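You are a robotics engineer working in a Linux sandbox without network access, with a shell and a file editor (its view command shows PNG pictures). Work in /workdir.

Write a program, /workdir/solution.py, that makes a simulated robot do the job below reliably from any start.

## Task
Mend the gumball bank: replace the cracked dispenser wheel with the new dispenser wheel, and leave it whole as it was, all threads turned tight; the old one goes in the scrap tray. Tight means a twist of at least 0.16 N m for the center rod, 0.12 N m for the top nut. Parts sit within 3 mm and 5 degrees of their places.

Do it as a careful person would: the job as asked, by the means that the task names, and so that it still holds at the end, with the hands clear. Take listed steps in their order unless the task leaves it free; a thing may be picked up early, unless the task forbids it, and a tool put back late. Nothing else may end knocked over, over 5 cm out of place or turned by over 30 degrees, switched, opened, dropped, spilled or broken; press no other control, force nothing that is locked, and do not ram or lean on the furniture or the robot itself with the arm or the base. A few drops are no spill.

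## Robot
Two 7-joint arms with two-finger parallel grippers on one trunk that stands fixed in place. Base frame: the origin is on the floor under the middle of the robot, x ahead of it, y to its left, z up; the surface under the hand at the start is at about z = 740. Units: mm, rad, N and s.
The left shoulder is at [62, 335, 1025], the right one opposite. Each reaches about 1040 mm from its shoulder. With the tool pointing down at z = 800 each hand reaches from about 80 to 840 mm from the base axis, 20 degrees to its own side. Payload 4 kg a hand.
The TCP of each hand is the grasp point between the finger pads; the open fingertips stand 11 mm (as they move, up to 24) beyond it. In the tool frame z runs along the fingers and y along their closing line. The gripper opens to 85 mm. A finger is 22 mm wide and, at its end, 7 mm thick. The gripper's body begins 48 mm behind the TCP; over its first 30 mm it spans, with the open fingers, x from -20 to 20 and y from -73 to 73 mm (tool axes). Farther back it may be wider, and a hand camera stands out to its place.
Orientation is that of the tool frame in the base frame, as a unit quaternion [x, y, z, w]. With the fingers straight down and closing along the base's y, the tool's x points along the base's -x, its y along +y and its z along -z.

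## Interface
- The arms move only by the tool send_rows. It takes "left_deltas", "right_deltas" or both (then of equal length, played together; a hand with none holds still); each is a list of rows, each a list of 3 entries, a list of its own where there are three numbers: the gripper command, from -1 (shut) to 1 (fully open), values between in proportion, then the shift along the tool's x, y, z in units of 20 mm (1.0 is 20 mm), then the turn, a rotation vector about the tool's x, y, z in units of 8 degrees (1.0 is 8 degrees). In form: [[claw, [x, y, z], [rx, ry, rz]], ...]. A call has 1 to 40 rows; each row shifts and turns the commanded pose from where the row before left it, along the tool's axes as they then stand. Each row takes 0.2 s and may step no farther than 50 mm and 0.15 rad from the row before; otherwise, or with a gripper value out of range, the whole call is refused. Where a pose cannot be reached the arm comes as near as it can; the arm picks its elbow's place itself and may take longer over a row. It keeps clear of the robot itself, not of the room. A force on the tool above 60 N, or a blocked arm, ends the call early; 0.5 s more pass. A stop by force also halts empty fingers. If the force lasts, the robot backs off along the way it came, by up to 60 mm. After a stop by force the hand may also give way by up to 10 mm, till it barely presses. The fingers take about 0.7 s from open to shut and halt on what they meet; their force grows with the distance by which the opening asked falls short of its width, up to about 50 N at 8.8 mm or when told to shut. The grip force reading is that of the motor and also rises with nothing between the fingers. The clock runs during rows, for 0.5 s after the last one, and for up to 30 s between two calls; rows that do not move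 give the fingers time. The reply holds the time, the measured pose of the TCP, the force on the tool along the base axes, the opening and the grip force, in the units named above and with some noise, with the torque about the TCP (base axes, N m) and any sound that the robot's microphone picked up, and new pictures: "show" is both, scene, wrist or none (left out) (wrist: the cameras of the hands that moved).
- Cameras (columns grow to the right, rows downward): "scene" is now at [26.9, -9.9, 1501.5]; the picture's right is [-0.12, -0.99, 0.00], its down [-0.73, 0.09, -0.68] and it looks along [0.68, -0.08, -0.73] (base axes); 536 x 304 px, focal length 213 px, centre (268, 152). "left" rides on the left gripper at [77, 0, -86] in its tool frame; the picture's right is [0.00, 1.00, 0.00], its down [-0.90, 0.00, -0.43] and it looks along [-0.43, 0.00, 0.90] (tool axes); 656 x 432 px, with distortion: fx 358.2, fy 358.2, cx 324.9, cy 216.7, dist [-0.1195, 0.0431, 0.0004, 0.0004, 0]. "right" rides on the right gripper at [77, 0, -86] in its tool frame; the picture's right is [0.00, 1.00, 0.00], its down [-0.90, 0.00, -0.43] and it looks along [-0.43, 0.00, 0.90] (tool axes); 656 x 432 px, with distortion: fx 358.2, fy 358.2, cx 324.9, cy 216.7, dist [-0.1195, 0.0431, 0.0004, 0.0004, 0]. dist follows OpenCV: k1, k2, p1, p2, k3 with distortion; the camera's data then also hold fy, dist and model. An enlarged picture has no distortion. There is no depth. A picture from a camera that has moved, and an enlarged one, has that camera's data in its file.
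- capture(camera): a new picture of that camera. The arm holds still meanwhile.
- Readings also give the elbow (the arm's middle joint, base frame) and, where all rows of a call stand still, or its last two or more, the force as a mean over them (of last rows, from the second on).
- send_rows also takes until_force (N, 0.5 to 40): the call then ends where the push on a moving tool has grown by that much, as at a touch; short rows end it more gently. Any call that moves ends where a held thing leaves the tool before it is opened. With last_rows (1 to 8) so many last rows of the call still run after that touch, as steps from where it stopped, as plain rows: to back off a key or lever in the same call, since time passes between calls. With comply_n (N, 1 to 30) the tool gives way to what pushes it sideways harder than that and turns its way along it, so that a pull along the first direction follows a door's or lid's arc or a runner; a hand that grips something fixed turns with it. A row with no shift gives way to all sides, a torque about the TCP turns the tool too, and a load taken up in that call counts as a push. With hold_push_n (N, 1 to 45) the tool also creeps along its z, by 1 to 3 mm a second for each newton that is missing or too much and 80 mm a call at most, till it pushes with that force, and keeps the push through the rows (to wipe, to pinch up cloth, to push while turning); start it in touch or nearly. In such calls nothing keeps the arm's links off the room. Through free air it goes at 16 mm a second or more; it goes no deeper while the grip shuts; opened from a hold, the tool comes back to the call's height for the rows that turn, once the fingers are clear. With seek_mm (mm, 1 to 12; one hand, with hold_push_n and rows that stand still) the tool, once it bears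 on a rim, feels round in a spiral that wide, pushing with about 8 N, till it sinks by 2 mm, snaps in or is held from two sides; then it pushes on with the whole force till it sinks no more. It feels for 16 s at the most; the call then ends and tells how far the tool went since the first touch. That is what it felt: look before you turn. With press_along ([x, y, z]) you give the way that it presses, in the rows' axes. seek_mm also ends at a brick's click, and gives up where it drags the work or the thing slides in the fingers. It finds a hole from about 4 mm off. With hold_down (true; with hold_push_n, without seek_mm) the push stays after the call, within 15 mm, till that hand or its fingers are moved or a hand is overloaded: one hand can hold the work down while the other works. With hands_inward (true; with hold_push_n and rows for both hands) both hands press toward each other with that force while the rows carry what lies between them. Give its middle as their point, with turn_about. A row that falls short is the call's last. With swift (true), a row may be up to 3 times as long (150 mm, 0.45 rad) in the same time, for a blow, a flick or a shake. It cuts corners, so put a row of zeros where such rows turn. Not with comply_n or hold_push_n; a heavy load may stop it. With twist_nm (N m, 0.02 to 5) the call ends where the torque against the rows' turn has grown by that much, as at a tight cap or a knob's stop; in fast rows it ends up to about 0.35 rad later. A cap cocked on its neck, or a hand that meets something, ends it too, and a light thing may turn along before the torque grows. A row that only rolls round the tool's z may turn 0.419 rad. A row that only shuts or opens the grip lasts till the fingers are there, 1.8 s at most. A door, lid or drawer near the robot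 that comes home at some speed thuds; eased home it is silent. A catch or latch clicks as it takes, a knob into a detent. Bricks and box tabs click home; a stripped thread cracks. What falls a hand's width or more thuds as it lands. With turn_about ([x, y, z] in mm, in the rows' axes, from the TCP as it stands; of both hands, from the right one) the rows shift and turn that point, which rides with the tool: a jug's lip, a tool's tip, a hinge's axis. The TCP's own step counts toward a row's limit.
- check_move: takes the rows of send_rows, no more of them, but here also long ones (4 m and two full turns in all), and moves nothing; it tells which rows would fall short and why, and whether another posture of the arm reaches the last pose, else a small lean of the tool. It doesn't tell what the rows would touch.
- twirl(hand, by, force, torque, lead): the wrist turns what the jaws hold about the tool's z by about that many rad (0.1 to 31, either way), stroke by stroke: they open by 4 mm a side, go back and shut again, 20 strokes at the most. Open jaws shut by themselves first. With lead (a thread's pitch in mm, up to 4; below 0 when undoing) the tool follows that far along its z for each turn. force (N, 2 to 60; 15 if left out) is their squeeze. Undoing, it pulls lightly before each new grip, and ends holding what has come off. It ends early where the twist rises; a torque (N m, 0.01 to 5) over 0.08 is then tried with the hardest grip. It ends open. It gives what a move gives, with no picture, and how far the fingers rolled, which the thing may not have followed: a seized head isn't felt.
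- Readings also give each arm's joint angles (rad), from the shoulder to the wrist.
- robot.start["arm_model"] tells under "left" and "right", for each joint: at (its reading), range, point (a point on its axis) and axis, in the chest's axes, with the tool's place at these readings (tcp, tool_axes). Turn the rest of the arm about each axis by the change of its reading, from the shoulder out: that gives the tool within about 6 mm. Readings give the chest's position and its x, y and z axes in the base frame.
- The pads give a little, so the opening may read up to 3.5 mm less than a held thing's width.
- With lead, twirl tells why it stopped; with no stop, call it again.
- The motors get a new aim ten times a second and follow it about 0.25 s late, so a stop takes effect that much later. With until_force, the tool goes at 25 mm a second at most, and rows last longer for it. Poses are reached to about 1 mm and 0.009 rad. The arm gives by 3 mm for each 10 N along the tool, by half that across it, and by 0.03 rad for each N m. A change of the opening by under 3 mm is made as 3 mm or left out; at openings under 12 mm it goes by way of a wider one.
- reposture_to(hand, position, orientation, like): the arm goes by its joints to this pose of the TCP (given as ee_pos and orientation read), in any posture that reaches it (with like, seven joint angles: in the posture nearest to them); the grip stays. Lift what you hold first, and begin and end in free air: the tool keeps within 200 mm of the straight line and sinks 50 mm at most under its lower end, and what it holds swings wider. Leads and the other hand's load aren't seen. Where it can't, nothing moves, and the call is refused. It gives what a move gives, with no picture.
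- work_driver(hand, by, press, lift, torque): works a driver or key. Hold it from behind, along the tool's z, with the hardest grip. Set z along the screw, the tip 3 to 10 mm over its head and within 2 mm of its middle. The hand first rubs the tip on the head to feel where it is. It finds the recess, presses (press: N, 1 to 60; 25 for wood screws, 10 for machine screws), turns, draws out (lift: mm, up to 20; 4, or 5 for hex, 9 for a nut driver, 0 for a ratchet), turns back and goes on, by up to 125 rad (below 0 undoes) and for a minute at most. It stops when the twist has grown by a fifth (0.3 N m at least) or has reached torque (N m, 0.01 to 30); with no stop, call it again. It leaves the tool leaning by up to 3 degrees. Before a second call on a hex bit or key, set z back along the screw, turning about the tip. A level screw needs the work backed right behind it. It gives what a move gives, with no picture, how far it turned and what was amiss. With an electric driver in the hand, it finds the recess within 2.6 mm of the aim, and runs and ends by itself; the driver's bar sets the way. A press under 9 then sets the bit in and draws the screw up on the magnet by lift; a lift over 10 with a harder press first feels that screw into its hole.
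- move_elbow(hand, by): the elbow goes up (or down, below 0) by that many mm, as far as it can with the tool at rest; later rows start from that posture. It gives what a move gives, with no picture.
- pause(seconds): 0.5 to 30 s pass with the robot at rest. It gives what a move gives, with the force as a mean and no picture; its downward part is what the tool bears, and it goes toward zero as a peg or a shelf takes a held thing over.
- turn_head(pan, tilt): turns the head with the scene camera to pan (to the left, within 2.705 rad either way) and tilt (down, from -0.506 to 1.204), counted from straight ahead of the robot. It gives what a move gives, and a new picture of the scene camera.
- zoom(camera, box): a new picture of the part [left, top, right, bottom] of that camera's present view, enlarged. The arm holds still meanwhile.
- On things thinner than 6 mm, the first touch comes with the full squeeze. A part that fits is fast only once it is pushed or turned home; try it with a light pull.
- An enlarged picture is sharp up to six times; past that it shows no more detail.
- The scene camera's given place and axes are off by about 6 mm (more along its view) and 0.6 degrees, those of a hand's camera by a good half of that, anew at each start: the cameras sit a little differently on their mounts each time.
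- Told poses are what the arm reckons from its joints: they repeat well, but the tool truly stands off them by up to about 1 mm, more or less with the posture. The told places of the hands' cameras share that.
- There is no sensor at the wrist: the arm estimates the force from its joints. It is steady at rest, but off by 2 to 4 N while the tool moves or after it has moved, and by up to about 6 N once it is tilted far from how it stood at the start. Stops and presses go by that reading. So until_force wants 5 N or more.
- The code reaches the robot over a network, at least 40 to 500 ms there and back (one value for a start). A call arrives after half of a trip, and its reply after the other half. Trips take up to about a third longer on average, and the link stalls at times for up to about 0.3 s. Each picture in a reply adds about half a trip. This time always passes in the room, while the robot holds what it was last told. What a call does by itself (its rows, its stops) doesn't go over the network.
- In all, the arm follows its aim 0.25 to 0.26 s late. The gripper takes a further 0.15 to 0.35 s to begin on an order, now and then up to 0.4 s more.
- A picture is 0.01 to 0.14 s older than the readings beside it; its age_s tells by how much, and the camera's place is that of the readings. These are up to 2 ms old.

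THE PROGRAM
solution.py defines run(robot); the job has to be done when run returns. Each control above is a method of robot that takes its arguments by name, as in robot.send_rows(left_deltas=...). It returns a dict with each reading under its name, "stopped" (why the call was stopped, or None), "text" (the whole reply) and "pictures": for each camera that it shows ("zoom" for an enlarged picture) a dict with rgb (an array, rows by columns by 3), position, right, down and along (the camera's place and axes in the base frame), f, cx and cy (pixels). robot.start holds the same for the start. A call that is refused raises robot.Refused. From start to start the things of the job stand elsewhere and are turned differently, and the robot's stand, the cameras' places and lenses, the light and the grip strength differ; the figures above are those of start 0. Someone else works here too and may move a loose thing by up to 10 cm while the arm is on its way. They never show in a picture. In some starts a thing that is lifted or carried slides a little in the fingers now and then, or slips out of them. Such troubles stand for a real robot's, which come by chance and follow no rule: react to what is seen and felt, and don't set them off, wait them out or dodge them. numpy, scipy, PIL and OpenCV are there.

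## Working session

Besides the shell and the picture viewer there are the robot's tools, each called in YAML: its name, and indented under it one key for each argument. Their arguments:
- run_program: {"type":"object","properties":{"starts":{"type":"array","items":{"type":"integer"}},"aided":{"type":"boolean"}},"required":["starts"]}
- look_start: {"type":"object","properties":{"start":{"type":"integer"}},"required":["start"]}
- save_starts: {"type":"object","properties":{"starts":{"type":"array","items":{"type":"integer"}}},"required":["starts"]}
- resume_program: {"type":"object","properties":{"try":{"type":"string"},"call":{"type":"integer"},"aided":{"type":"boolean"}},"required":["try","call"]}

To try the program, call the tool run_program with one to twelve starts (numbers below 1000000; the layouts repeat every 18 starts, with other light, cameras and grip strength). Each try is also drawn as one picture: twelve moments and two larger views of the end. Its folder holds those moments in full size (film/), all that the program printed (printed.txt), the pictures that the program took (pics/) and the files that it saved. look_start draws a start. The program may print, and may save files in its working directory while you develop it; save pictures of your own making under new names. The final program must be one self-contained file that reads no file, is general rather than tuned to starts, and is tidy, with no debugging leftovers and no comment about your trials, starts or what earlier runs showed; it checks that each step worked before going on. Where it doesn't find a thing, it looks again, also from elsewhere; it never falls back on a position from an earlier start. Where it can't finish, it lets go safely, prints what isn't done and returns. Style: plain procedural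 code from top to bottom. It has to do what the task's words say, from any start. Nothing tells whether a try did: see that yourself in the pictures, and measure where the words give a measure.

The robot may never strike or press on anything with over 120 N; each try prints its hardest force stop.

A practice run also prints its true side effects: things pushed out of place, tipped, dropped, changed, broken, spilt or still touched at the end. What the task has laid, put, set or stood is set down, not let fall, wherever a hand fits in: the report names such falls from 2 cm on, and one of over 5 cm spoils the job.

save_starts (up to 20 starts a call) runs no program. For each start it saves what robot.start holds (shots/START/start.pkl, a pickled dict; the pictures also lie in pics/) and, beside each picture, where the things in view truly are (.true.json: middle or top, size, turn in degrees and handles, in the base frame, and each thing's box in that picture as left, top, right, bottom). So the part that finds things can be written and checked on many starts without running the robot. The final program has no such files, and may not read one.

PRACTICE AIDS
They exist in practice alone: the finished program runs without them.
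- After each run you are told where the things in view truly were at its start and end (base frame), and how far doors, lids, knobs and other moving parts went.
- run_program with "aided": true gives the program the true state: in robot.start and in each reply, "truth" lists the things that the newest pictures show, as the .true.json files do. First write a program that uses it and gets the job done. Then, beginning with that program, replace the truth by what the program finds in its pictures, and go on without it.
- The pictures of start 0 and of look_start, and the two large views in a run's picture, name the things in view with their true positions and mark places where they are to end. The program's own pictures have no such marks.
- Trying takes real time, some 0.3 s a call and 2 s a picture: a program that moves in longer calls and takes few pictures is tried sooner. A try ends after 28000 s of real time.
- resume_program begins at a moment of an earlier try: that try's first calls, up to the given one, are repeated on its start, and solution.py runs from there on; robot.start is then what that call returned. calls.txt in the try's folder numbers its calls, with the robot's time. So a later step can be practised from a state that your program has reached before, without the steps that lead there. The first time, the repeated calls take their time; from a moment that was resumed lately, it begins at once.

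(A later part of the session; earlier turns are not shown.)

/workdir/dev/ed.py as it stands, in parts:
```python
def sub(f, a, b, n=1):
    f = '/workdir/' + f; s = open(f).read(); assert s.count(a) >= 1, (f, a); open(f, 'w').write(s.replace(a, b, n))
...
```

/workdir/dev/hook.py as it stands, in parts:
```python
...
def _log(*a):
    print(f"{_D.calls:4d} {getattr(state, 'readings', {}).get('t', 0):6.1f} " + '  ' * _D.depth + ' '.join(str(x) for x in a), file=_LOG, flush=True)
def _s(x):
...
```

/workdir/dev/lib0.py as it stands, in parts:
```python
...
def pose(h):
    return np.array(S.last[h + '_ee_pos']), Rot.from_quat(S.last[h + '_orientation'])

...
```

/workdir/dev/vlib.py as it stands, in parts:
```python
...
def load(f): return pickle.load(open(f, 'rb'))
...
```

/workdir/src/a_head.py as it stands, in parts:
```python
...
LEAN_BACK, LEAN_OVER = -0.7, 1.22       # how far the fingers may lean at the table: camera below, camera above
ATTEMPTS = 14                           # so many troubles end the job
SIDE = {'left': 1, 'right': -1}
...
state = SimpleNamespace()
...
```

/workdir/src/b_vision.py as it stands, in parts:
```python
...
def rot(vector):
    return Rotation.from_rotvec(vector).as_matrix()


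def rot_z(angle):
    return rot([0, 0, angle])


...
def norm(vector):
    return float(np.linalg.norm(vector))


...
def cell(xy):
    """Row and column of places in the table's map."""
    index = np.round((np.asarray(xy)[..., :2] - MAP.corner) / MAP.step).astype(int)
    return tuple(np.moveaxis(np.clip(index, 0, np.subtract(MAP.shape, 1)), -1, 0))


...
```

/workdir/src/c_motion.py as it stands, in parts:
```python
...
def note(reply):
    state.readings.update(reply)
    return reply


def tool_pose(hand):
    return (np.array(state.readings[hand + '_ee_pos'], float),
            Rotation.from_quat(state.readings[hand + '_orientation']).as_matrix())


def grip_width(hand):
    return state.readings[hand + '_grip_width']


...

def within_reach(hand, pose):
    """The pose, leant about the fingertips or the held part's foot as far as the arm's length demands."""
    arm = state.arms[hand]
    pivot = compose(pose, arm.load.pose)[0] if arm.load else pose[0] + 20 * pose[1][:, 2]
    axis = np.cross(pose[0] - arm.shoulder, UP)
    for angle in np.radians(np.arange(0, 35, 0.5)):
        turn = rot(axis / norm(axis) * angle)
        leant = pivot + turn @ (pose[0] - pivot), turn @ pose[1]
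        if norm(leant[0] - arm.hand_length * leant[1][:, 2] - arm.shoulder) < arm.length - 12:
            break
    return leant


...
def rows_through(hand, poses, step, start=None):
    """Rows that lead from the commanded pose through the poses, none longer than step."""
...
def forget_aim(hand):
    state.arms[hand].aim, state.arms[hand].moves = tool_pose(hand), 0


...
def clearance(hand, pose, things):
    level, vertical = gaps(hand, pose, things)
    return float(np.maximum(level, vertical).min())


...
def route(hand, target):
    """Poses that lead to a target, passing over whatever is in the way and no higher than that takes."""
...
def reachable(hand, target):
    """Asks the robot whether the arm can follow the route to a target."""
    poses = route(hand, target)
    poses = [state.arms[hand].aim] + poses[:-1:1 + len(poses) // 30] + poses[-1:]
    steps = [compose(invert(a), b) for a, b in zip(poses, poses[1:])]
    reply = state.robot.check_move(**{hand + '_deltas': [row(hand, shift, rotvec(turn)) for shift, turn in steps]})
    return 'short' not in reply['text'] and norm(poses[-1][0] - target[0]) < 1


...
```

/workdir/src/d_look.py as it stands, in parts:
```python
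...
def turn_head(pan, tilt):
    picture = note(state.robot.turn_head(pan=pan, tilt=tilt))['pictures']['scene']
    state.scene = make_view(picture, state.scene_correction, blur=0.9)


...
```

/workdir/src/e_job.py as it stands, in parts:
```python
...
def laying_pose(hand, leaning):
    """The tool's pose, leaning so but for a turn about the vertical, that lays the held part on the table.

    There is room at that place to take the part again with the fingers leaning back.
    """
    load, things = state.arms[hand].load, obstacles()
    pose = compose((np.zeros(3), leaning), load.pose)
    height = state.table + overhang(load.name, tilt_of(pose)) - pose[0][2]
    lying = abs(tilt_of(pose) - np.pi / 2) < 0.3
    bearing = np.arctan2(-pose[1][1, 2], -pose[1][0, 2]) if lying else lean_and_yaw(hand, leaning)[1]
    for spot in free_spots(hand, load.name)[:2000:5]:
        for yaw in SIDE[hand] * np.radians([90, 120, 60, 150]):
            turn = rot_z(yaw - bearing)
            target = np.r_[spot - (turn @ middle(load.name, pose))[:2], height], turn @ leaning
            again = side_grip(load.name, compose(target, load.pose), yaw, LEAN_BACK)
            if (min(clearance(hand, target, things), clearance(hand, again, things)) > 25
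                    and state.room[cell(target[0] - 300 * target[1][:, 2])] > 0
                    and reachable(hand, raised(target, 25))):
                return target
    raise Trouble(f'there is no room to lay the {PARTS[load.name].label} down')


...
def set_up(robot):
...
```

```bash
cd /workdir; sed -n 55,110p src/d_look.py; cat dev/hook.py; cat dev/x_drop.py
```

```text
def fit_part(view, name, pose, freedom, others=(), reach=8):
    """A part's pose as seen near the one expected, or None if it is not there."""
    pose, share = match_part(view, name, pose, freedom, others, reach)
    return pose if convincing(PARTS[name].shape, share) else None


def middle(name, pose):
    return pose[0] + pose[1][:, 2] * PARTS[name].height / 2


def overhang(name, tilt):
    """How far a tilted part reaches below the middle of its foot."""
    part = PARTS[name]
    corners = SECTION[part.shape] + [(part.radius, 0)] * (name == 'star')
    return max(corner[0] * np.sin(tilt) - corner[1] * np.cos(tilt) for corner in corners)


def resting_poses(name, eye, mark):
    """Ways in which a part may lie on the table with its middle on the ray from the eye through the mark."""
    tilts = [(0, 1), (np.pi / 2, 72)] + [(0.3, 6), (np.pi - 0.3, 6), (np.pi, 1)] * (name not in ('globe', 'rod'))
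    poses = []
    for tilt, count in tilts:
        for bearing in np.arange(count) * 2 * np.pi / count:
            pose = UP * (state.table + overhang(name, tilt)), rot_z(bearing) @ rot([0, tilt, 0])
            centre = middle(name, pose)
            poses.append((pose[0] - centre + eye + (mark - eye) * (eye[2] - centre[2]) / (eye[2] - mark[2]), pose[1]))
    return poses


def plausible(name, pose):
    """Whether a part could lie so: near the table's level, and not where the bank or another part is."""
    centre, core = middle(name, pose), 0.8 * min(PARTS[name].radius, PARTS[name].height / 2)
    return (-8 < pose[0][2] - overhang(name, tilt_of(pose)) - state.table < 12
            and norm(centre[:2] - state.bank) > 62 + core
            and all(norm(centre - middle(other, place)) > 5 + core for other, place in state.places.items()
                    if other != name))


def recognise(view, name, mark):
    """How a part lies that shows near a mark, or None: the pose that accounts for the most edges."""
    part = PARTS[name]
    group, shifts = [(part.shape, 0)], grid(30 if in_tray(mark) else 15 + part.height / 8, 1.5)
    others = [(PARTS[other].shape, pose) for other, pose in state.places.items() if other not in (name, 'globe')]
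    others.append(('stand', upright(state.bank, state.table)))
    rough = []
    for pose in resting_poses(name, view.pose[0], mark):
        scores = scan(view, group, pose, shifts, 1.5)
        rough.append((scores.max(), round(tilt_of(pose) / 1.5), (pose[0] + shifts[scores.argmax()], pose[1])))
    rough.sort(key=lambda match: -match[0])
    best, most = None, 0
    for kind in range(3):
        for _, _, pose in [match for match in rough if match[1] == kind][:3]:
            for reach in (2, 0):
                pose, share = match_part(view, name, pose, [3, 3, 3, 0.1, 0.1], others, reach)


# ======== development hook ========
import traceback, pickle, functools, time as _time
_LOG = open('log.txt', 'w'); _D = SimpleNamespace(depth=0, truth={}, calls=0, pic=None, quiet=False)
_NAMES = {'old': 'cracked dispenser wheel', 'new': 'new dispenser wheel', 'cone': 'baffle cone', 'star': 'stirrer star', 'rod': 'center rod', 'globe': 'clear globe', 'collar': 'neck collar', 'lid': 'domed lid', 'nut': 'top nut'}
def _log(*a):
    print(f"{_D.calls:4d} {getattr(state, 'readings', {}).get('t', 0):6.1f} " + '  ' * _D.depth + ' '.join(str(x) for x in a), file=_LOG, flush=True)
def _s(x):
    if isinstance(x, tuple) and len(x) == 2 and getattr(x[1], 'shape', None) == (3, 3):
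        z = x[1][:, 2] * np.sign(x[1][2, 2])
        return f'<{x[0][0]:.1f},{x[0][1]:.1f},{x[0][2]:.1f} y{np.degrees(yaw_of(x if x[1][2, 2] > 0 else (0, x[1] @ DOWN))):.1f} t{np.degrees(z[0]):.1f},{np.degrees(z[1]):.1f}{"v" if x[1][2, 2] < 0 else ""}>'
    if isinstance(x, SimpleNamespace): return '.'
    if isinstance(x, np.ndarray): return str(np.round(x, 2).tolist()) if x.size < 12 else '[..]'
    if isinstance(x, (list, tuple)): return '(' + ' '.join(_s(i) for i in x[:4]) + ')'
    if isinstance(x, float): return f'{x:.2f}'
    return str(x)
def _truth(name):
    t = _D.truth.get(_NAMES.get(name))
    return f"T{t['centre']} y{t['yaw']} t{t['tilt']} z{t['foot_top_z'][0]}" if t else ''
def _wrap(name, mode):
    f = globals().get(name)
    if f is None: return
    @functools.wraps(f)
    def g(*a, **k):
        if mode == 'block': _log('>', name, *map(_s, a[:3])); _D.depth += 1
        if name in ('recognise', 'see_load'): _D.quiet = name
        try: r = f(*a, **k)
        except BaseException as e:
            _log('!', name, type(e).__name__, e); raise
        finally:
            if mode == 'block': _D.depth -= 1
            if name in ('recognise', 'see_load'): _D.quiet = False
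        if mode == 'block':
            if r is not None: _log('<', name, _s(r))
        elif name == 'refine' and _D.quiet: _D.qs = getattr(_D, 'qs', [])[-5:] + [round(r[1], 2)]
        elif name == 'refine':
            _log('refine', a[1][0][0], _s(r[0]), f'q={r[1]:.2f}', 'from', _s(a[2]), 'pic', getattr(a[0], 'pic', None))
            v = a[0]; _FITS.append(dict(pic=getattr(v, 'pic', None), view={k: getattr(v, k) for k in ('told', 'pose', 'fingers', 'fx', 'fy', 'cx', 'cy', 'dist')}, args=a[1:], kw=k, out=r, truth=dict(_D.truth)))
        elif name == 'make_view': r.pic = _D.pic
        elif name == 'see_load':
            l = state.arms[a[0]].load; _log('load', l.name, True, _s((l.pose[0], DOWN @ l.pose[1])), _truth(l.name), 'q', _D.qs[1::2], 'pic', _D.pic)
        elif name == 'recognise': _log('recognise', a[1], _s(a[2]), '->', _s(r), 'tilt %.0f' % np.degrees(tilt_of(r)) if r else '', _truth(a[1]), 'pic', a[0].pic)
        elif name == 'fit_part': _log('fit', a[1], r is not None, _truth(a[1]))
        elif name == 'feel_to':
            l = state.arms[a[0]].load; _log('feel', r, _s(tool_pose(a[0])), 'foot %.1f' % foot_height(a[0]) if l else '', state.readings[a[0] + '_contact_force'])
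        else: _log(name, *map(_s, a), '->', _s(r))
        return r
    globals()[name] = g
_FITS = []
for _n in 'survey find_bank calibrate search_bank search_table take_off lift_off fit_in pick_up park put_on unscrew tighten scrap_old_wheel start_thread touch_top find_tray lay_down recover look_down_on find_lost untwist'.split(): _wrap(_n, 'block')
for _n in 'refine make_view see_load fit_part feel_to comes_up laying_pose choose_grip recognise likely_marks tray_in close_on'.split(): _wrap(_n, 'line')
class _Robot:
    def __init__(s, r): s._r = r; s.start = r.start; s.Refused = r.Refused
    def __getattr__(s, n):
        def call(**k):
            r = getattr(s._r, n)(**k); _D.calls += 1
            for t in r.get('truth', []) or []: _D.truth[t['name']] = t
            if r.get('pictures'): _D.pic = (_D.pic or 0) + 1
            extra = [l for l in r['text'].split('\n') if not l.startswith(('left_', 'right_', 'chest', 'head', 't:', 'truth'))]
            if n == 'twirl' or 'hold_push_n' in k or (r['stopped'] and 'as much as was asked' not in r['stopped']) or any('sound' in l.lower() or 'heard' in l.lower() for l in extra):
                h = k.get('hand') or ('left' if 'left_deltas' in k else 'right')
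                _log('CALL', n, {x: y for x, y in k.items() if 'deltas' not in x}, r.get(h + '_ee_pos'), r.get(h + '_contact_force'), r.get(h + '_wrist_torque'), r.get(h + '_grip_width'), '|'.join(extra)[:330])
            return r
        return call
_run = run
def run(robot):
    try: _run(_Robot(robot))
    except Exception:
        _log(traceback.format_exc()); print(traceback.format_exc()[-400:])
    finally:
        pickle.dump(_FITS, open('fits.pkl', 'wb'))
        try: _log('END correction', {h: _s(a.correction * [1, 1, 1, 1e3, 1e3, 1e3]) for h, a in state.arms.items()}, 'table', state.table, 'bank', state.bank)
        except Exception: pass

# ======== development scenario: drop every part, then find it, pick it up and park it ========
def _scenario(robot):
    set_up(robot); next_step(); hand = state.worker
    rng = np.random.default_rng(int(abs(robot.start['left_ee_pos'][0]) * 1000 + abs(robot.start['right_ee_pos'][1]) * 10))
    for name in reversed(list(state.stack)):
        lift_off(hand, name); arm = state.arms[hand]
        near = rng.random() < 0.5 and name != 'globe'
        lean = np.radians(rng.choice([0, 60, 75, 75] if name != 'globe' else [0]))
        spot = free_spots(hand, name)[0]; h = rng.uniform(110, 170); yaw = -np.pi / 2
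        if near:
            for _ in range(50):
                a = rng.uniform(2.2, 4.9); spot = state.bank + rng.uniform(80, 100) * np.array([np.cos(a), np.sin(a)]) * (1 + PARTS[name].radius / 100)
                if all(norm(spot - p[0][:2]) > 75 for p in state.places.values()): break
            yaw = a + np.pi; h = rng.choice([30, 150]); lean *= h > 100
        if name == 'globe': h = 20; off = rng.uniform(-70, 70, 2)
        else: off = 0
        pose = carrying_upright(hand, spot, state.table + h, yaw)
        foot = compose(pose, arm.load.pose)[0]; R = rot(lean * np.cross(UP, (np.r_[spot - state.bank, 0]) / norm(spot - state.bank))) if lean else np.eye(3)
        if near and not lean: R = rot(0.3 * np.cross(UP, (np.r_[spot - state.bank, 0]) / norm(spot - state.bank)))
        try:
            travel(hand, (foot + R @ (pose[0] - foot), R @ pose[1]))
        except Trouble:
            _log('no way there')
        place = load_pose(hand)[0] if arm.load else spot
        arm.load = None; set_opening(hand, 85); note(state.robot.pause(seconds=3)); lose(name, place[:2] + off)
        move(hand, nudged(arm.aim, [0, 0, -40, 0, 0, 0])); look('scene'); t0 = state.readings['t']
        _log('DROP', name, 'lean', round(np.degrees(lean)), 'h', round(h), 'near', near, _truth(name)); tr = _D.truth.get(_NAMES[name]); errs = []
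        for attempt in range(4):
            try:
                recover(hand); pick_up(hand, name); see_load(hand); held = state.arms[hand].load.pose; park(hand); ok = True; break
            except Trouble as e: errs.append(str(e)); ok = False
        t = _D.truth.get(_NAMES[name])
        print(name, 'r=%d' % norm(np.array(tr['centre'][:2]) - state.bank), 'tilt', tr['tilt'], 'z', tr['centre'][2], '->', 'OK' if ok and t['tilt'] < 3 else 'FAIL', '%ds' % (state.readings['t'] - t0), errs or '')
        state.lost = None; state.failed_grips.clear()
        if not ok:
            if arm.load: let_go(hand)
            state.places[name] = upright(t['centre'], state.table)
_run = _scenario
```

```bash
cd /workdir; ls runs | tail -15; grep -n "Trouble" -B25 -A8 runs/022_start14/log.txt | cut -c1-220 | head -120
```

```text
020_start7
020_start9
021_start2
022_start11
022_start14
022_start19
022_start22
022_start23
022_start24
022_start25
022_start26
022_start27
022_start28
022_start29
022_start30
34-  40  102.6       close_on right nut <625.0,-0.4,961.7 y0.0 t0.0,0.0> -> None
35-  43  115.1       close_on right nut <625.0,-0.4,962.5 y0.0 t0.0,0.0> -> None
36-  46  127.1       close_on right nut <625.0,-0.4,963.2 y0.0 t0.0,0.0> -> None
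37-  49  133.6       comes_up right -> False
38-  51  141.4       close_on right nut <625.0,-0.4,963.9 y0.0 t0.0,0.0> -> None
39-  54  147.9       comes_up right -> False
40-  56  154.9       close_on right nut <625.0,-0.4,964.6 y0.0 t0.0,0.0> -> None
41-  59  161.4       comes_up right -> False
42-  61  168.6       close_on right nut <625.0,-0.4,965.3 y0.0 t0.0,0.0> -> None
43-  63  174.5       comes_up right -> True
44-  64  176.5   > park right
45-  66  179.7     load nut True <-1.9,-0.2,28.8 y-82.3 t-1.2,-0.4> T[509.0, -161.0, 766.0] y33.0 t0 z757.0 q [0.93, 0.96, 0.93] pic 12
46-  68  183.1     feel True <509.2,-158.3,768.9 y-60.1 t1.0,-0.7v> foot 740.1 [0.7, -3.0, 1.1]
47-  71  185.5     refine nut <509.3,-159.0,740.6 y-142.4 t-0.0,0.0> q=1.00 from <509.4,-158.7,740.6 y-142.4 t0.0,-0.0> pic 13
48-  71  185.5     fit nut True T[509.0, -159.0, 748.0] y33.0 t0 z740.0
49-  71  185.5 > take_off right lid
50-  71  185.5   > lift_off right lid
51-  74  190.3     refine lid <625.2,-0.4,939.7 y0.0 t0.0,-0.0> q=0.98 from <625.0,-0.4,939.6 y0.0 t0.0,0.0> pic 14
52-  74  190.3     fit lid True T[625.0, 0.0, 949.0] y-90.0 t0 z939.0
53-  75  190.3     refine lid <625.2,-0.4,939.7 y0.0 t0.0,-0.0> q=0.98 from <625.0,-0.4,939.6 y0.0 t0.0,0.0> pic 15
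54-  75  190.3     fit lid True T[625.0, 0.0, 949.0] y-90.0 t0 z939.0
55-  77  193.9     feel False <625.7,-0.4,967.6 y-90.0 t-0.0,0.3v>  [-0.9, -3.1, 3.3]
56-  78  195.1     close_on right lid <625.2,-0.4,939.7 y0.0 t0.0,-0.0> -> None
57-  79  197.1   > park right
58-  80  197.1     CALL send_rows {} [598.6, -97.8, 969.2] [-2.2, -1.2, 3.2] [0.03, -0.15, -0.03] 44.4 right joints allow a turn about the tool's z of: [4.538, -2.269]|heard: thud|stopped in row 6 (right hand): the held 
59:  80  198.8     ! park Trouble the domed lid slipped out of the fingers
60:  80  198.8   ! take_off Trouble the domed lid slipped out of the fingers
61-  80  198.8 > recover right
62-  81  200.0   > find_lost right
63-  81  200.0     > search_table right lid
64-  83  201.6       likely_marks . lid [598.18, -97.72] -> ([466.25, -87.5, 740.6] [743.44, -143.31, 740.6] [899.52, -91.06, 740.6] [740.84, -138.87, 750.6])
65-  84  201.6       recognise lid [466.25, -87.5, 740.6] -> None  T[742.0, -141.0, 750.0] y30.0 t180 z740.0 pic 17
66-  85  201.6       recognise lid [743.44, -143.31, 740.6] -> <741.4,-140.6,760.2 y0.0 t-0.2,0.2v> tilt 180 T[742.0, -141.0, 750.0] y30.0 t180 z740.0 pic 18
67-  85  201.6       > look_down_on right lid <741.4,-140.6,760.2 y0.0 t-0.2,0.2v>
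68-  87  207.5         recognise lid [741.42, -140.66, 750.22] -> <741.7,-140.1,761.5 y0.0 t0.7,0.3v> tilt 179 T[742.0, -141.0, 750.0] y30.0 t180 z740.0 pic 19
--
280- 352  796.8   > pick_up right collar
281- 353  798.5     choose_grip right collar <560.2,-239.6,740.6 y-0.2 t0.0,-0.0> -> (<560.2,-239.6,766.6 y-90.0 t-0.0,-0.0v> False)
282- 355  802.0     refine collar <560.2,-239.9,740.6 y-0.2 t0.0,0.0> q=0.98 from <560.2,-239.6,740.6 y-0.2 t0.0,-0.0> pic 82
283- 355  802.0     fit collar True T[560.0, -239.0, 748.0] y-90.0 t0 z740.0
284- 357  805.0     feel False <559.8,-240.1,767.1 y-90.0 t0.2,-0.0v>  [-0.3, -4.2, 1.9]
285- 358  806.4     close_on right collar <560.2,-239.9,740.6 y-0.2 t0.0,-0.0> -> None
286- 359  807.6   > put_on right
287- 360  807.6     load collar True <0.1,0.1,27.0 y89.8 t-0.2,0.1> T[560.0, -239.0, 762.0] y-90.0 t0 z754.0 q [0.98, 0.98, 0.98] pic 83
288- 362  812.0     load collar True <-0.1,0.2,27.1 y89.8 t-0.3,0.1> T[625.0, 0.0, 989.0] y-90.0 t0 z980.0 q [0.93, 0.93, 0.93] pic 84
289- 364  816.9     feel True <623.9,0.1,956.7 y-90.0 t-0.1,-0.2v> foot 929.6 [-0.6, -3.2, 3.0]
290- 367  820.1   refine collar <623.9,0.7,929.7 y0.0 t0.0,0.0> q=0.97 from <623.6,0.8,929.6 y0.0 t0.0,0.0> pic 85
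291- 367  820.1   fit collar True T[624.0, 1.0, 937.0] y-90.0 t0 z929.0
292- 368  820.1   refine collar <624.0,0.6,929.6 y0.0 t0.0,0.0> q=0.97 from <623.6,0.8,929.6 y0.0 t0.0,0.0> pic 86
293- 368  820.1   fit collar True T[624.0, 1.0, 937.0] y-90.0 t0 z929.0
294- 368  820.1 > fit_in right lid
295- 368  820.1   > pick_up right lid
296- 370  821.5     choose_grip right lid <741.7,-140.1,761.5 y0.0 t0.7,0.3v> -> (<735.5,-140.2,767.9 y-0.0 t-36.9,0.0v> True)
297- 372  825.7     refine lid <742.7,-141.9,761.2 y0.0 t-0.3,0.0v> q=0.86 from <741.7,-142.1,761.5 y0.0 t0.7,0.3v> pic 87
298- 372  825.7     fit lid True T[742.0, -141.0, 750.0] y30.0 t180 z740.0
299- 374  828.9     feel False <737.0,-142.1,768.2 y-0.2 t-37.0,0.4v>  [-0.1, -4.3, 0.4]
300- 375  830.8     close_on right lid <742.7,-141.9,761.2 y0.0 t-0.3,0.0v> -> None
301- 376  833.0     > lay_down right True
302- 377  833.0       load lid True <-0.2,-0.7,9.5 y0.4 t36.8,0.1v> T[709.0, -142.0, 788.0] y29.0 t180 z778.0 q [0.77, 0.78, 0.49] pic 88
303- 378  833.0       laying_pose right [[-0.34, 0.0, -0.94], [0.0, 1.0, 0.0], [0.94, -0.0, -0.34]] -> <411.5,-66.2,766.9 y-120.0 t-26.9,-46.6v>
304- 379  833.0       CALL send_rows {} [427.1, -72.2, 822.7] [0.4, -2.3, -3.0] [0.33, 0.2, 0.24] 52.8 right joints allow a turn about the tool's z of: [2.618, -4.189]|the right upper arm leant on something, up to 30 N|s
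305: 379  842.3       ! lay_down Trouble the right arm was stopped: stopped in row 34 (right hand): the arm was blocked (upper arm on something outside); the commanded pose is now the measured one
306: 379  842.3     ! pick_up Trouble the right arm was stopped: stopped in row 34 (right hand): the arm was blocked (upper arm on something outside); the commanded pose is now the measured one
307: 379  842.3   ! fit_in Trouble the right arm was stopped: stopped in row 34 (right hand): the arm was blocked (upper arm on something outside); the commanded pose is now the measured one
308- 379  842.3 > recover right
309- 379  842.3   > lay_down right False
310- 380  842.3     load lid True <0.0,0.5,8.9 y0.3 t36.9,0.0v> T[436.0, -56.0, 823.0] y-5.0 t73 z785.0 q [0.82, 0.82, 0.82] pic 89
311- 381  842.3     laying_pose right [[0.09, 0.87, 0.48], [0.4, -0.47, 0.79], [0.91, 0.12, -0.39]] -> <418.8,-67.8,767.6 y-87.6 t-4.6,-52.6v>
312- 383  848.0     feel True <418.2,-66.6,766.0 y-87.4 t-4.4,-52.6v> foot 762.6 [-1.8, -3.3, -3.4]
313- 385  852.0     > look_down_on right lid <419.4,-58.4,762.6 y-97.2 t-0.2,54.8>
314- 385  852.0       > untwist right
315- 389  871.8       recognise lid [419.35, -48.82, 765.5] -> <418.7,-79.5,740.8 y-120.0 t0.1,-0.4> tilt 0 T[418.0, -80.0, 750.0] y45.0 t0 z740.0 pic 90
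```

```bash
cd /workdir; ls runs/022_start14 runs/022_start14/pics | head -30; sed -n 376,384p runs/022_start14/calls.txt | cut -c1-600; cat runs/022_start14/printed.txt | cut -c1-400
```

```text
runs/022_start14:
calls.txt
film
film.png
fits.pkl
log.txt
pics
printed.txt
solution.py

runs/022_start14/pics:
000_left.json
000_left.png
000_right.json
000_right.png
000_scene.json
000_scene.png
004_scene.json
004_scene.png
005_zoom.json
005_zoom.png
008_zoom.json
008_zoom.png
010_zoom.json
010_zoom.png
013_zoom.json
013_zoom.png
015_zoom.json
015_zoom.png
018_zoom.json
376 833.0 s send_rows
377 833.0 s zoom
378 833.4 s check_move
379 842.3 s send_rows
380 842.4 s zoom
381 842.7 s check_move
382 845.2 s send_rows
383 848.0 s send_rows
384 849.2 s send_rows
Trouble: the domed lid slipped out of the fingers.
Trouble: the right arm was stopped: stopped in row 34 (right hand): the arm was blocked (upper arm on something outside); the commanded pose is now the measured one.
The bank is mended.
```

```bash
cd /workdir; python3 - <<'E'
import pickle,numpy as np
s=pickle.load(open('shots/0/start.pkl','rb')) if __import__('os').path.exists('shots/0/start.pkl') else None
import os; print(os.listdir('shots')[:5])
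if s:
    m=s['arm_model']['right']
    for k,v in m.items(): print(k, np.round(np.array(v),3).tolist())
E
grep -l "leant on\|blocked" runs/0{1[5-9],2}*/log.txt; grep -h "leant on" runs/0{1[5-9],2}*/log.txt | cut -c1-260
```

```text
['3', '8', '5', '17', '9']
at [0.53, 0.051, -0.013, 1.306, 0.001, 1.784, 2.598]
range [[-3.054, 3.054], [-2.199, 2.199], [-3.054, 3.054], [0.035, 2.531], [-3.054, 3.054], [-2.042, 2.042], [-3.054, 3.054]]
point [[60.0, -330.0, -128.4], [62.7, -334.6, 0.0], [75.3, -334.7, 210.1], [81.3, -323.7, 420.2], [252.4, -213.1, 464.3], [341.0, -159.4, 486.8], [340.9, -159.3, 319.3]]
axis [[0.0, 0.0, 1.0], [-0.506, 0.863, 0.0], [-0.044, -0.026, -0.999], [-0.517, 0.856, 0.001], [-0.837, -0.505, -0.212], [-0.516, 0.856, -0.0], [0.0, 0.0, 1.0]]
runs/022_start14/log.txt
 379  833.0       CALL send_rows {} [427.1, -72.2, 822.7] [0.4, -2.3, -3.0] [0.33, 0.2, 0.24] 52.8 right joints allow a turn about the tool's z of: [2.618, -4.189]|the right upper arm leant on something, up to 30 N|stops so far: 1|stopped in row 34 (right handTraceback (most recent call last):
    return bound(*args, **kwds)
numpy._core._exceptions._UFuncOutputCastingError: Cannot cast ufunc 'multiply' output from dtype('float64') to dtype('bool') with casting rule 'same_kind'

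During handling of the above exception, another exception occurred:

Traceback (most recent call last):
  File "<stdin>", line 6, in <module>
numpy._core._exceptions._UFuncOutputCastingError: Cannot cast ufunc 'multiply' output from dtype('float64') to dtype('bool') with casting rule 'same_kind'
```

```bash
cd /workdir; cat > solution.py <<'E'
def run(robot):
    s=robot.start
    print(s['text'][:1500])
    r=robot.turn_head(pan=-0.7,tilt=1.0)
    print(r['right_elbow'], r['right_joint angles'])
E
```

```text
(no output)
```

resume_program:
  try: "022_start14"
  call: 379
  aided: true

```text
start 14: the program ran to its end; ended at 844 s after 1 calls; force stops 0; side effects: gb lid is still touched; picture: runs/023_start14/film.png
truly, at the start (base frame, mm): new dispenser wheel middle [428.0, -93.0, 750.0], turned 87.0 degrees; baffle cone middle [625.0, 0.0, 849.0], turned -90.0 degrees; stirrer star middle [625.0, 0.0, 863.0], turned -90.0 degrees; clear globe middle [625.0, 0.0, 884.0], turned -90.0 degrees; neck collar middle [625.0, 0.0, 937.0], turned -90.0 degrees; domed lid middle [625.0, 0.0, 949.0], turned -90.0 degrees; center rod middle [625.0, 0.0, 918.0], turned -90.0 degrees; top nut middle [625.0, 0.0, 967.0], turned -90.0 degrees; cracked dispenser wheel middle [625.0, 0.0, 832.0], turned -90.0 degrees; scrap top [546.0, 240.0, 744.0], turned -72.0 degrees; scrap tray middle [546.0, 240.0, 755.0], turned -72.0 degrees
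truly, at the end (base frame, mm): new dispenser wheel middle [624.0, 0.0, 832.0], turned 30.0 degrees; baffle cone middle [625.0, -1.0, 849.0], turned -90.0 degrees; stirrer star middle [625.0, 0.0, 863.0], turned -89.0 degrees; clear globe middle [624.0, 0.0, 884.0], turned -90.0 degrees; neck collar middle [624.0, 1.0, 937.0], turned -90.0 degrees; domed lid middle [436.0, -56.0, 823.0], turned -5.0 degrees; center rod middle [625.0, 0.0, 918.0], turned 98.0 degrees; cracked dispenser wheel middle [547.0, 240.0, 754.0], turned -60.0 degrees; scrap top [546.0, 240.0, 744.0], turned -73.0 degrees; gumball bank stand middle [624.0, 0.0, 810.0], turned -90.0 degrees; scrap tray middle [546.0, 240.0, 755.0], turned -73.0 degrees
t: 842.3
left_ee_pos: [278.5, 451.4, 1119.0]
left_orientation: [0.707, -0.707, 0.0, 0.001]
left_contact_force: [-0.9, -0.7, 0.0]
left_wrist_torque: [0.03, -0.15, 0.19]
left_grip_width: 44.8
left_gripper_force: 0.1
left_joint angles: [-1.204, -0.168, -0.55, 1.747, -0.087, 1.541, 2.234]
left_elbow: [28.0, 264.1, 1439.1]
right_ee_pos: [427.2, -72.1, 822.7]
right_orientation: [0.698, 0.455, 0.499, -0.239]
right_contact_force: [0.4, -2.3, -3.0]
right_wrist_torque: [0.33, 0.2, 0.24]
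right_grip_width: 52.8
right_gripper_force: 35.6
right_joint angles: [-0.81, 2.128, -1.531, 2.532, 2.627, 1.028, -0.545]
right_elbow: [299.9, -598.9, 808.0]
right joints allow a turn about the tool's z of: [2.618, -4.189]
the right upper arm leant on something, up to 30 N
chest position: [-0.2, 0.2, 1024.5]
chest axes: [[1.0, -0.0001, 0.0003], [0.0001, 1.0, -0.0002], [-0.0003, 0.0002, 1.0]]
head pan, tilt: [0.002, 0.948]
stops so far: 1
stopped in row 34 (right hand): the arm was blocked (upper arm on something outside); the commanded pose is now the measured one
[301.0, -599.0, 808.0] [-0.808, 2.128, -1.531, 2.532, 2.627, 1.028, -0.545]
```

```bash
cd /workdir; cat src/*.py > solution.py; cat >> solution.py <<'E'

def run(robot):
    import pickle
    s0=pickle.load(open('/workdir/shots/14/start.pkl','rb'))
    class R: start=s0
    set_up(R); state.robot=robot
    note(robot.pause(seconds=0.5)); hand='right'; forget_aim(hand); arm=state.arms[hand]; arm.opening=44.5
    state.bank=np.array([625.,0]); state.tray=np.array([546.,240]); state.stack=['new','cone','star','rod','globe','collar']
    arm.load=SimpleNamespace(name='lid',pose=(np.array([0,0,9.5]),rot([0,0.64,0])),width=grip_width(hand))
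    leaning=np.array([[-0.34, 0.0, -0.94], [0.0, 1.0, 0.0], [0.94, -0.0, -0.34]]); leaning=Rotation.from_matrix(leaning).as_matrix()
    target=np.array([411.5,-66.2,791.9]), rot_z(np.radians(-120))@leaning
    rows=rows_through(hand, route(hand,target),36)
    print(len(rows), state.readings['right_elbow'], state.readings['right_joint angles'])
    for i in range(0,len(rows),6):
        r=note(robot.send_rows(right_deltas=rows[i:i+6]))
        p=tool_pose(hand); print(i, r['right_ee_pos'], round(norm(p[0]-arm.hand_length*p[1][:,2]-arm.shoulder)), r['right_elbow'], r['right_joint angles'], r['stopped'])
        if r['stopped']: break
        if r['right_elbow'][2]<1040:
            r=note(robot.move_elbow(hand=hand,by=200)); print('   elbow', r['right_ee_pos'], r['right_elbow'], r['right_joint angles'], [l for l in r['text'].split('\n') if not l.startswith(('left_', 'right_', 'chest', 'head', 't:', 'truth'))])
E
```

```text
(no output)
```

resume_program:
  try: "022_start14"
  call: 378
  aided: true

```text
start 14: the program ran to its end; ended at 850 s after 8 calls; force stops 0; side effects: gb lid is still touched; picture: runs/024_start14/film.png
truly, at the start (base frame, mm): new dispenser wheel middle [428.0, -93.0, 750.0], turned 87.0 degrees; baffle cone middle [625.0, 0.0, 849.0], turned -90.0 degrees; stirrer star middle [625.0, 0.0, 863.0], turned -90.0 degrees; clear globe middle [625.0, 0.0, 884.0], turned -90.0 degrees; neck collar middle [625.0, 0.0, 937.0], turned -90.0 degrees; domed lid middle [625.0, 0.0, 949.0], turned -90.0 degrees; center rod middle [625.0, 0.0, 918.0], turned -90.0 degrees; top nut middle [625.0, 0.0, 967.0], turned -90.0 degrees; cracked dispenser wheel middle [625.0, 0.0, 832.0], turned -90.0 degrees; scrap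 top [546.0, 240.0, 744.0], turned -72.0 degrees; scrap tray middle [546.0, 240.0, 755.0], turned -72.0 degrees
truly, at the end (base frame, mm): new dispenser wheel middle [624.0, 0.0, 832.0], turned 30.0 degrees; baffle cone middle [625.0, -1.0, 849.0], turned -90.0 degrees; stirrer star middle [625.0, 0.0, 863.0], turned -89.0 degrees; clear globe middle [624.0, 0.0, 884.0], turned -90.0 degrees; neck collar middle [624.0, 1.0, 937.0], turned -90.0 degrees; domed lid middle [420.0, -52.0, 794.0], turned 3.0 degrees; center rod middle [625.0, 0.0, 918.0], turned 98.0 degrees; top nut middle [509.0, -159.0, 748.0], turned 33.0 degrees; cracked dispenser wheel middle [547.0, 240.0, 754.0], turned -60.0 degrees; scrap top [546.0, 240.0, 744.0], turned -73.0 degrees; gumball bank stand middle [624.0, 0.0, 810.0], turned -90.0 degrees; scrap tray middle [546.0, 240.0, 755.0], turned -73.0 degrees
35 [361.9, -240.9, 1304.0] [0.304, 0.848, -0.15, 1.724, 1.852, 0.365, 1.026]
0 [667.9, -133.2, 918.3] 461 [288.0, -295.0, 1377.0] [0.176, 0.585, -0.283, 1.803, 1.325, 0.276, 1.302] None
6 [613.3, -119.9, 986.1] 425 [226.9, -357.9, 1410.2] [-0.127, 0.422, -0.586, 1.92, 0.941, 0.176, 1.283] None
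12 [558.0, -105.8, 986.7] 368 [206.1, -393.0, 1414.0] [-0.363, 0.4, -0.773, 2.107, 0.719, -0.065, 1.103] None
18 [502.7, -92.5, 918.1] 285 [278.1, -408.9, 1375.8] [-0.319, 0.592, -0.637, 2.375, 0.525, -0.564, 1.042] None
24 [447.7, -77.6, 851.1] 236 [395.0, -468.2, 1239.1] [-0.372, 1.045, -0.618, 2.529, 0.567, -0.977, 1.019] None
30 [410.8, -67.5, 792.9] 242 [275.9, -625.9, 816.9] [-0.915, 2.101, -1.236, 2.503, -0.23, -0.796, 2.337] None
   elbow [411.1, -68.0, 792.5] [397.0, -582.0, 1017.0] [-0.625, 1.599, -0.778, 2.51, 0.567, -0.918, 1.302] []
```

```bash
cd /workdir; python3 - <<'E'
exec(open('dev/ed.py').read())
sub('src/a_head.py', "ATTEMPTS = 14 ", "FOLDED = 330.0                          # with the wrist nearer to the shoulder, the elbow may swing down\nATTEMPTS = 14 ")
sub('src/c_motion.py', '''def within_reach(hand, pose):''', '''def stretch(hand, pose):
    """How far the wrist is from the shoulder in a pose of the tool."""
    arm = state.arms[hand]
    return norm(pose[0] - arm.hand_length * pose[1][:, 2] - arm.shoulder)


def within_reach(hand, pose):''')
sub('src/c_motion.py', "if norm(leant[0] - arm.hand_length * leant[1][:, 2] - arm.shoulder) < arm.length - 12:", "if stretch(hand, leant) < arm.length - 12:")
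sub('src/c_motion.py', '''    """Asks the robot whether the arm can follow the route to a target."""
    poses = route(hand, target)
''', '''    """Whether the arm can follow the route to a target without folding up."""
    poses = route(hand, target)
    if min(stretch(hand, pose) for pose in poses[len(poses) // 2:]) < FOLDED:
        return False
''')
sub('src/e_job.py', '''            if (min(clearance(hand, target, things), clearance(hand, again, things)) > 25
                    and state.room[cell(target[0] - 300 * target[1][:, 2])] > 0
''', '''            if (min(stretch(hand, target), stretch(hand, again)) > FOLDED + 10
                    and min(clearance(hand, target, things), clearance(hand, again, things)) > 25
                    and state.room[cell(target[0] - 300 * target[1][:, 2])] > 0
''')
sub('dev/hook.py', "            return r\n        return call", """            for h in ('left', 'right'):
                if h + '_deltas' in k and n == 'send_rows' and (r[h + '_elbow'][2] < 1050 or r[h + '_joint angles'][3] > 2.4): _log('ELBOW', r[h + '_elbow'], r[h + '_joint angles'], _s(tool_pose(h)))
            return r
        return call""")
E
cat dev/ed.py; dev/build.sh dev dev/x_drop.py
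```

```text
def sub(f, a, b, n=1):
    f = '/workdir/' + f; s = open(f).read(); assert s.count(a) >= 1, (f, a); open(f, 'w').write(s.replace(a, b, n))
def fun(f, name, new):
    """replace a whole top-level function"""
    import re
    f = '/workdir/' + f; s = open(f).read(); i = s.index(f'\ndef {name}(') + 1
    m = re.search(r'\n\n\n(?=\S)', s[i:]); j = i + m.start() if m else len(s.rstrip('\n'))
    open(f, 'w').write(s[:i] + new.strip('\n') + s[j:] if new.strip() else s[:i] + s[j + 3:])
1791 solution.py
```

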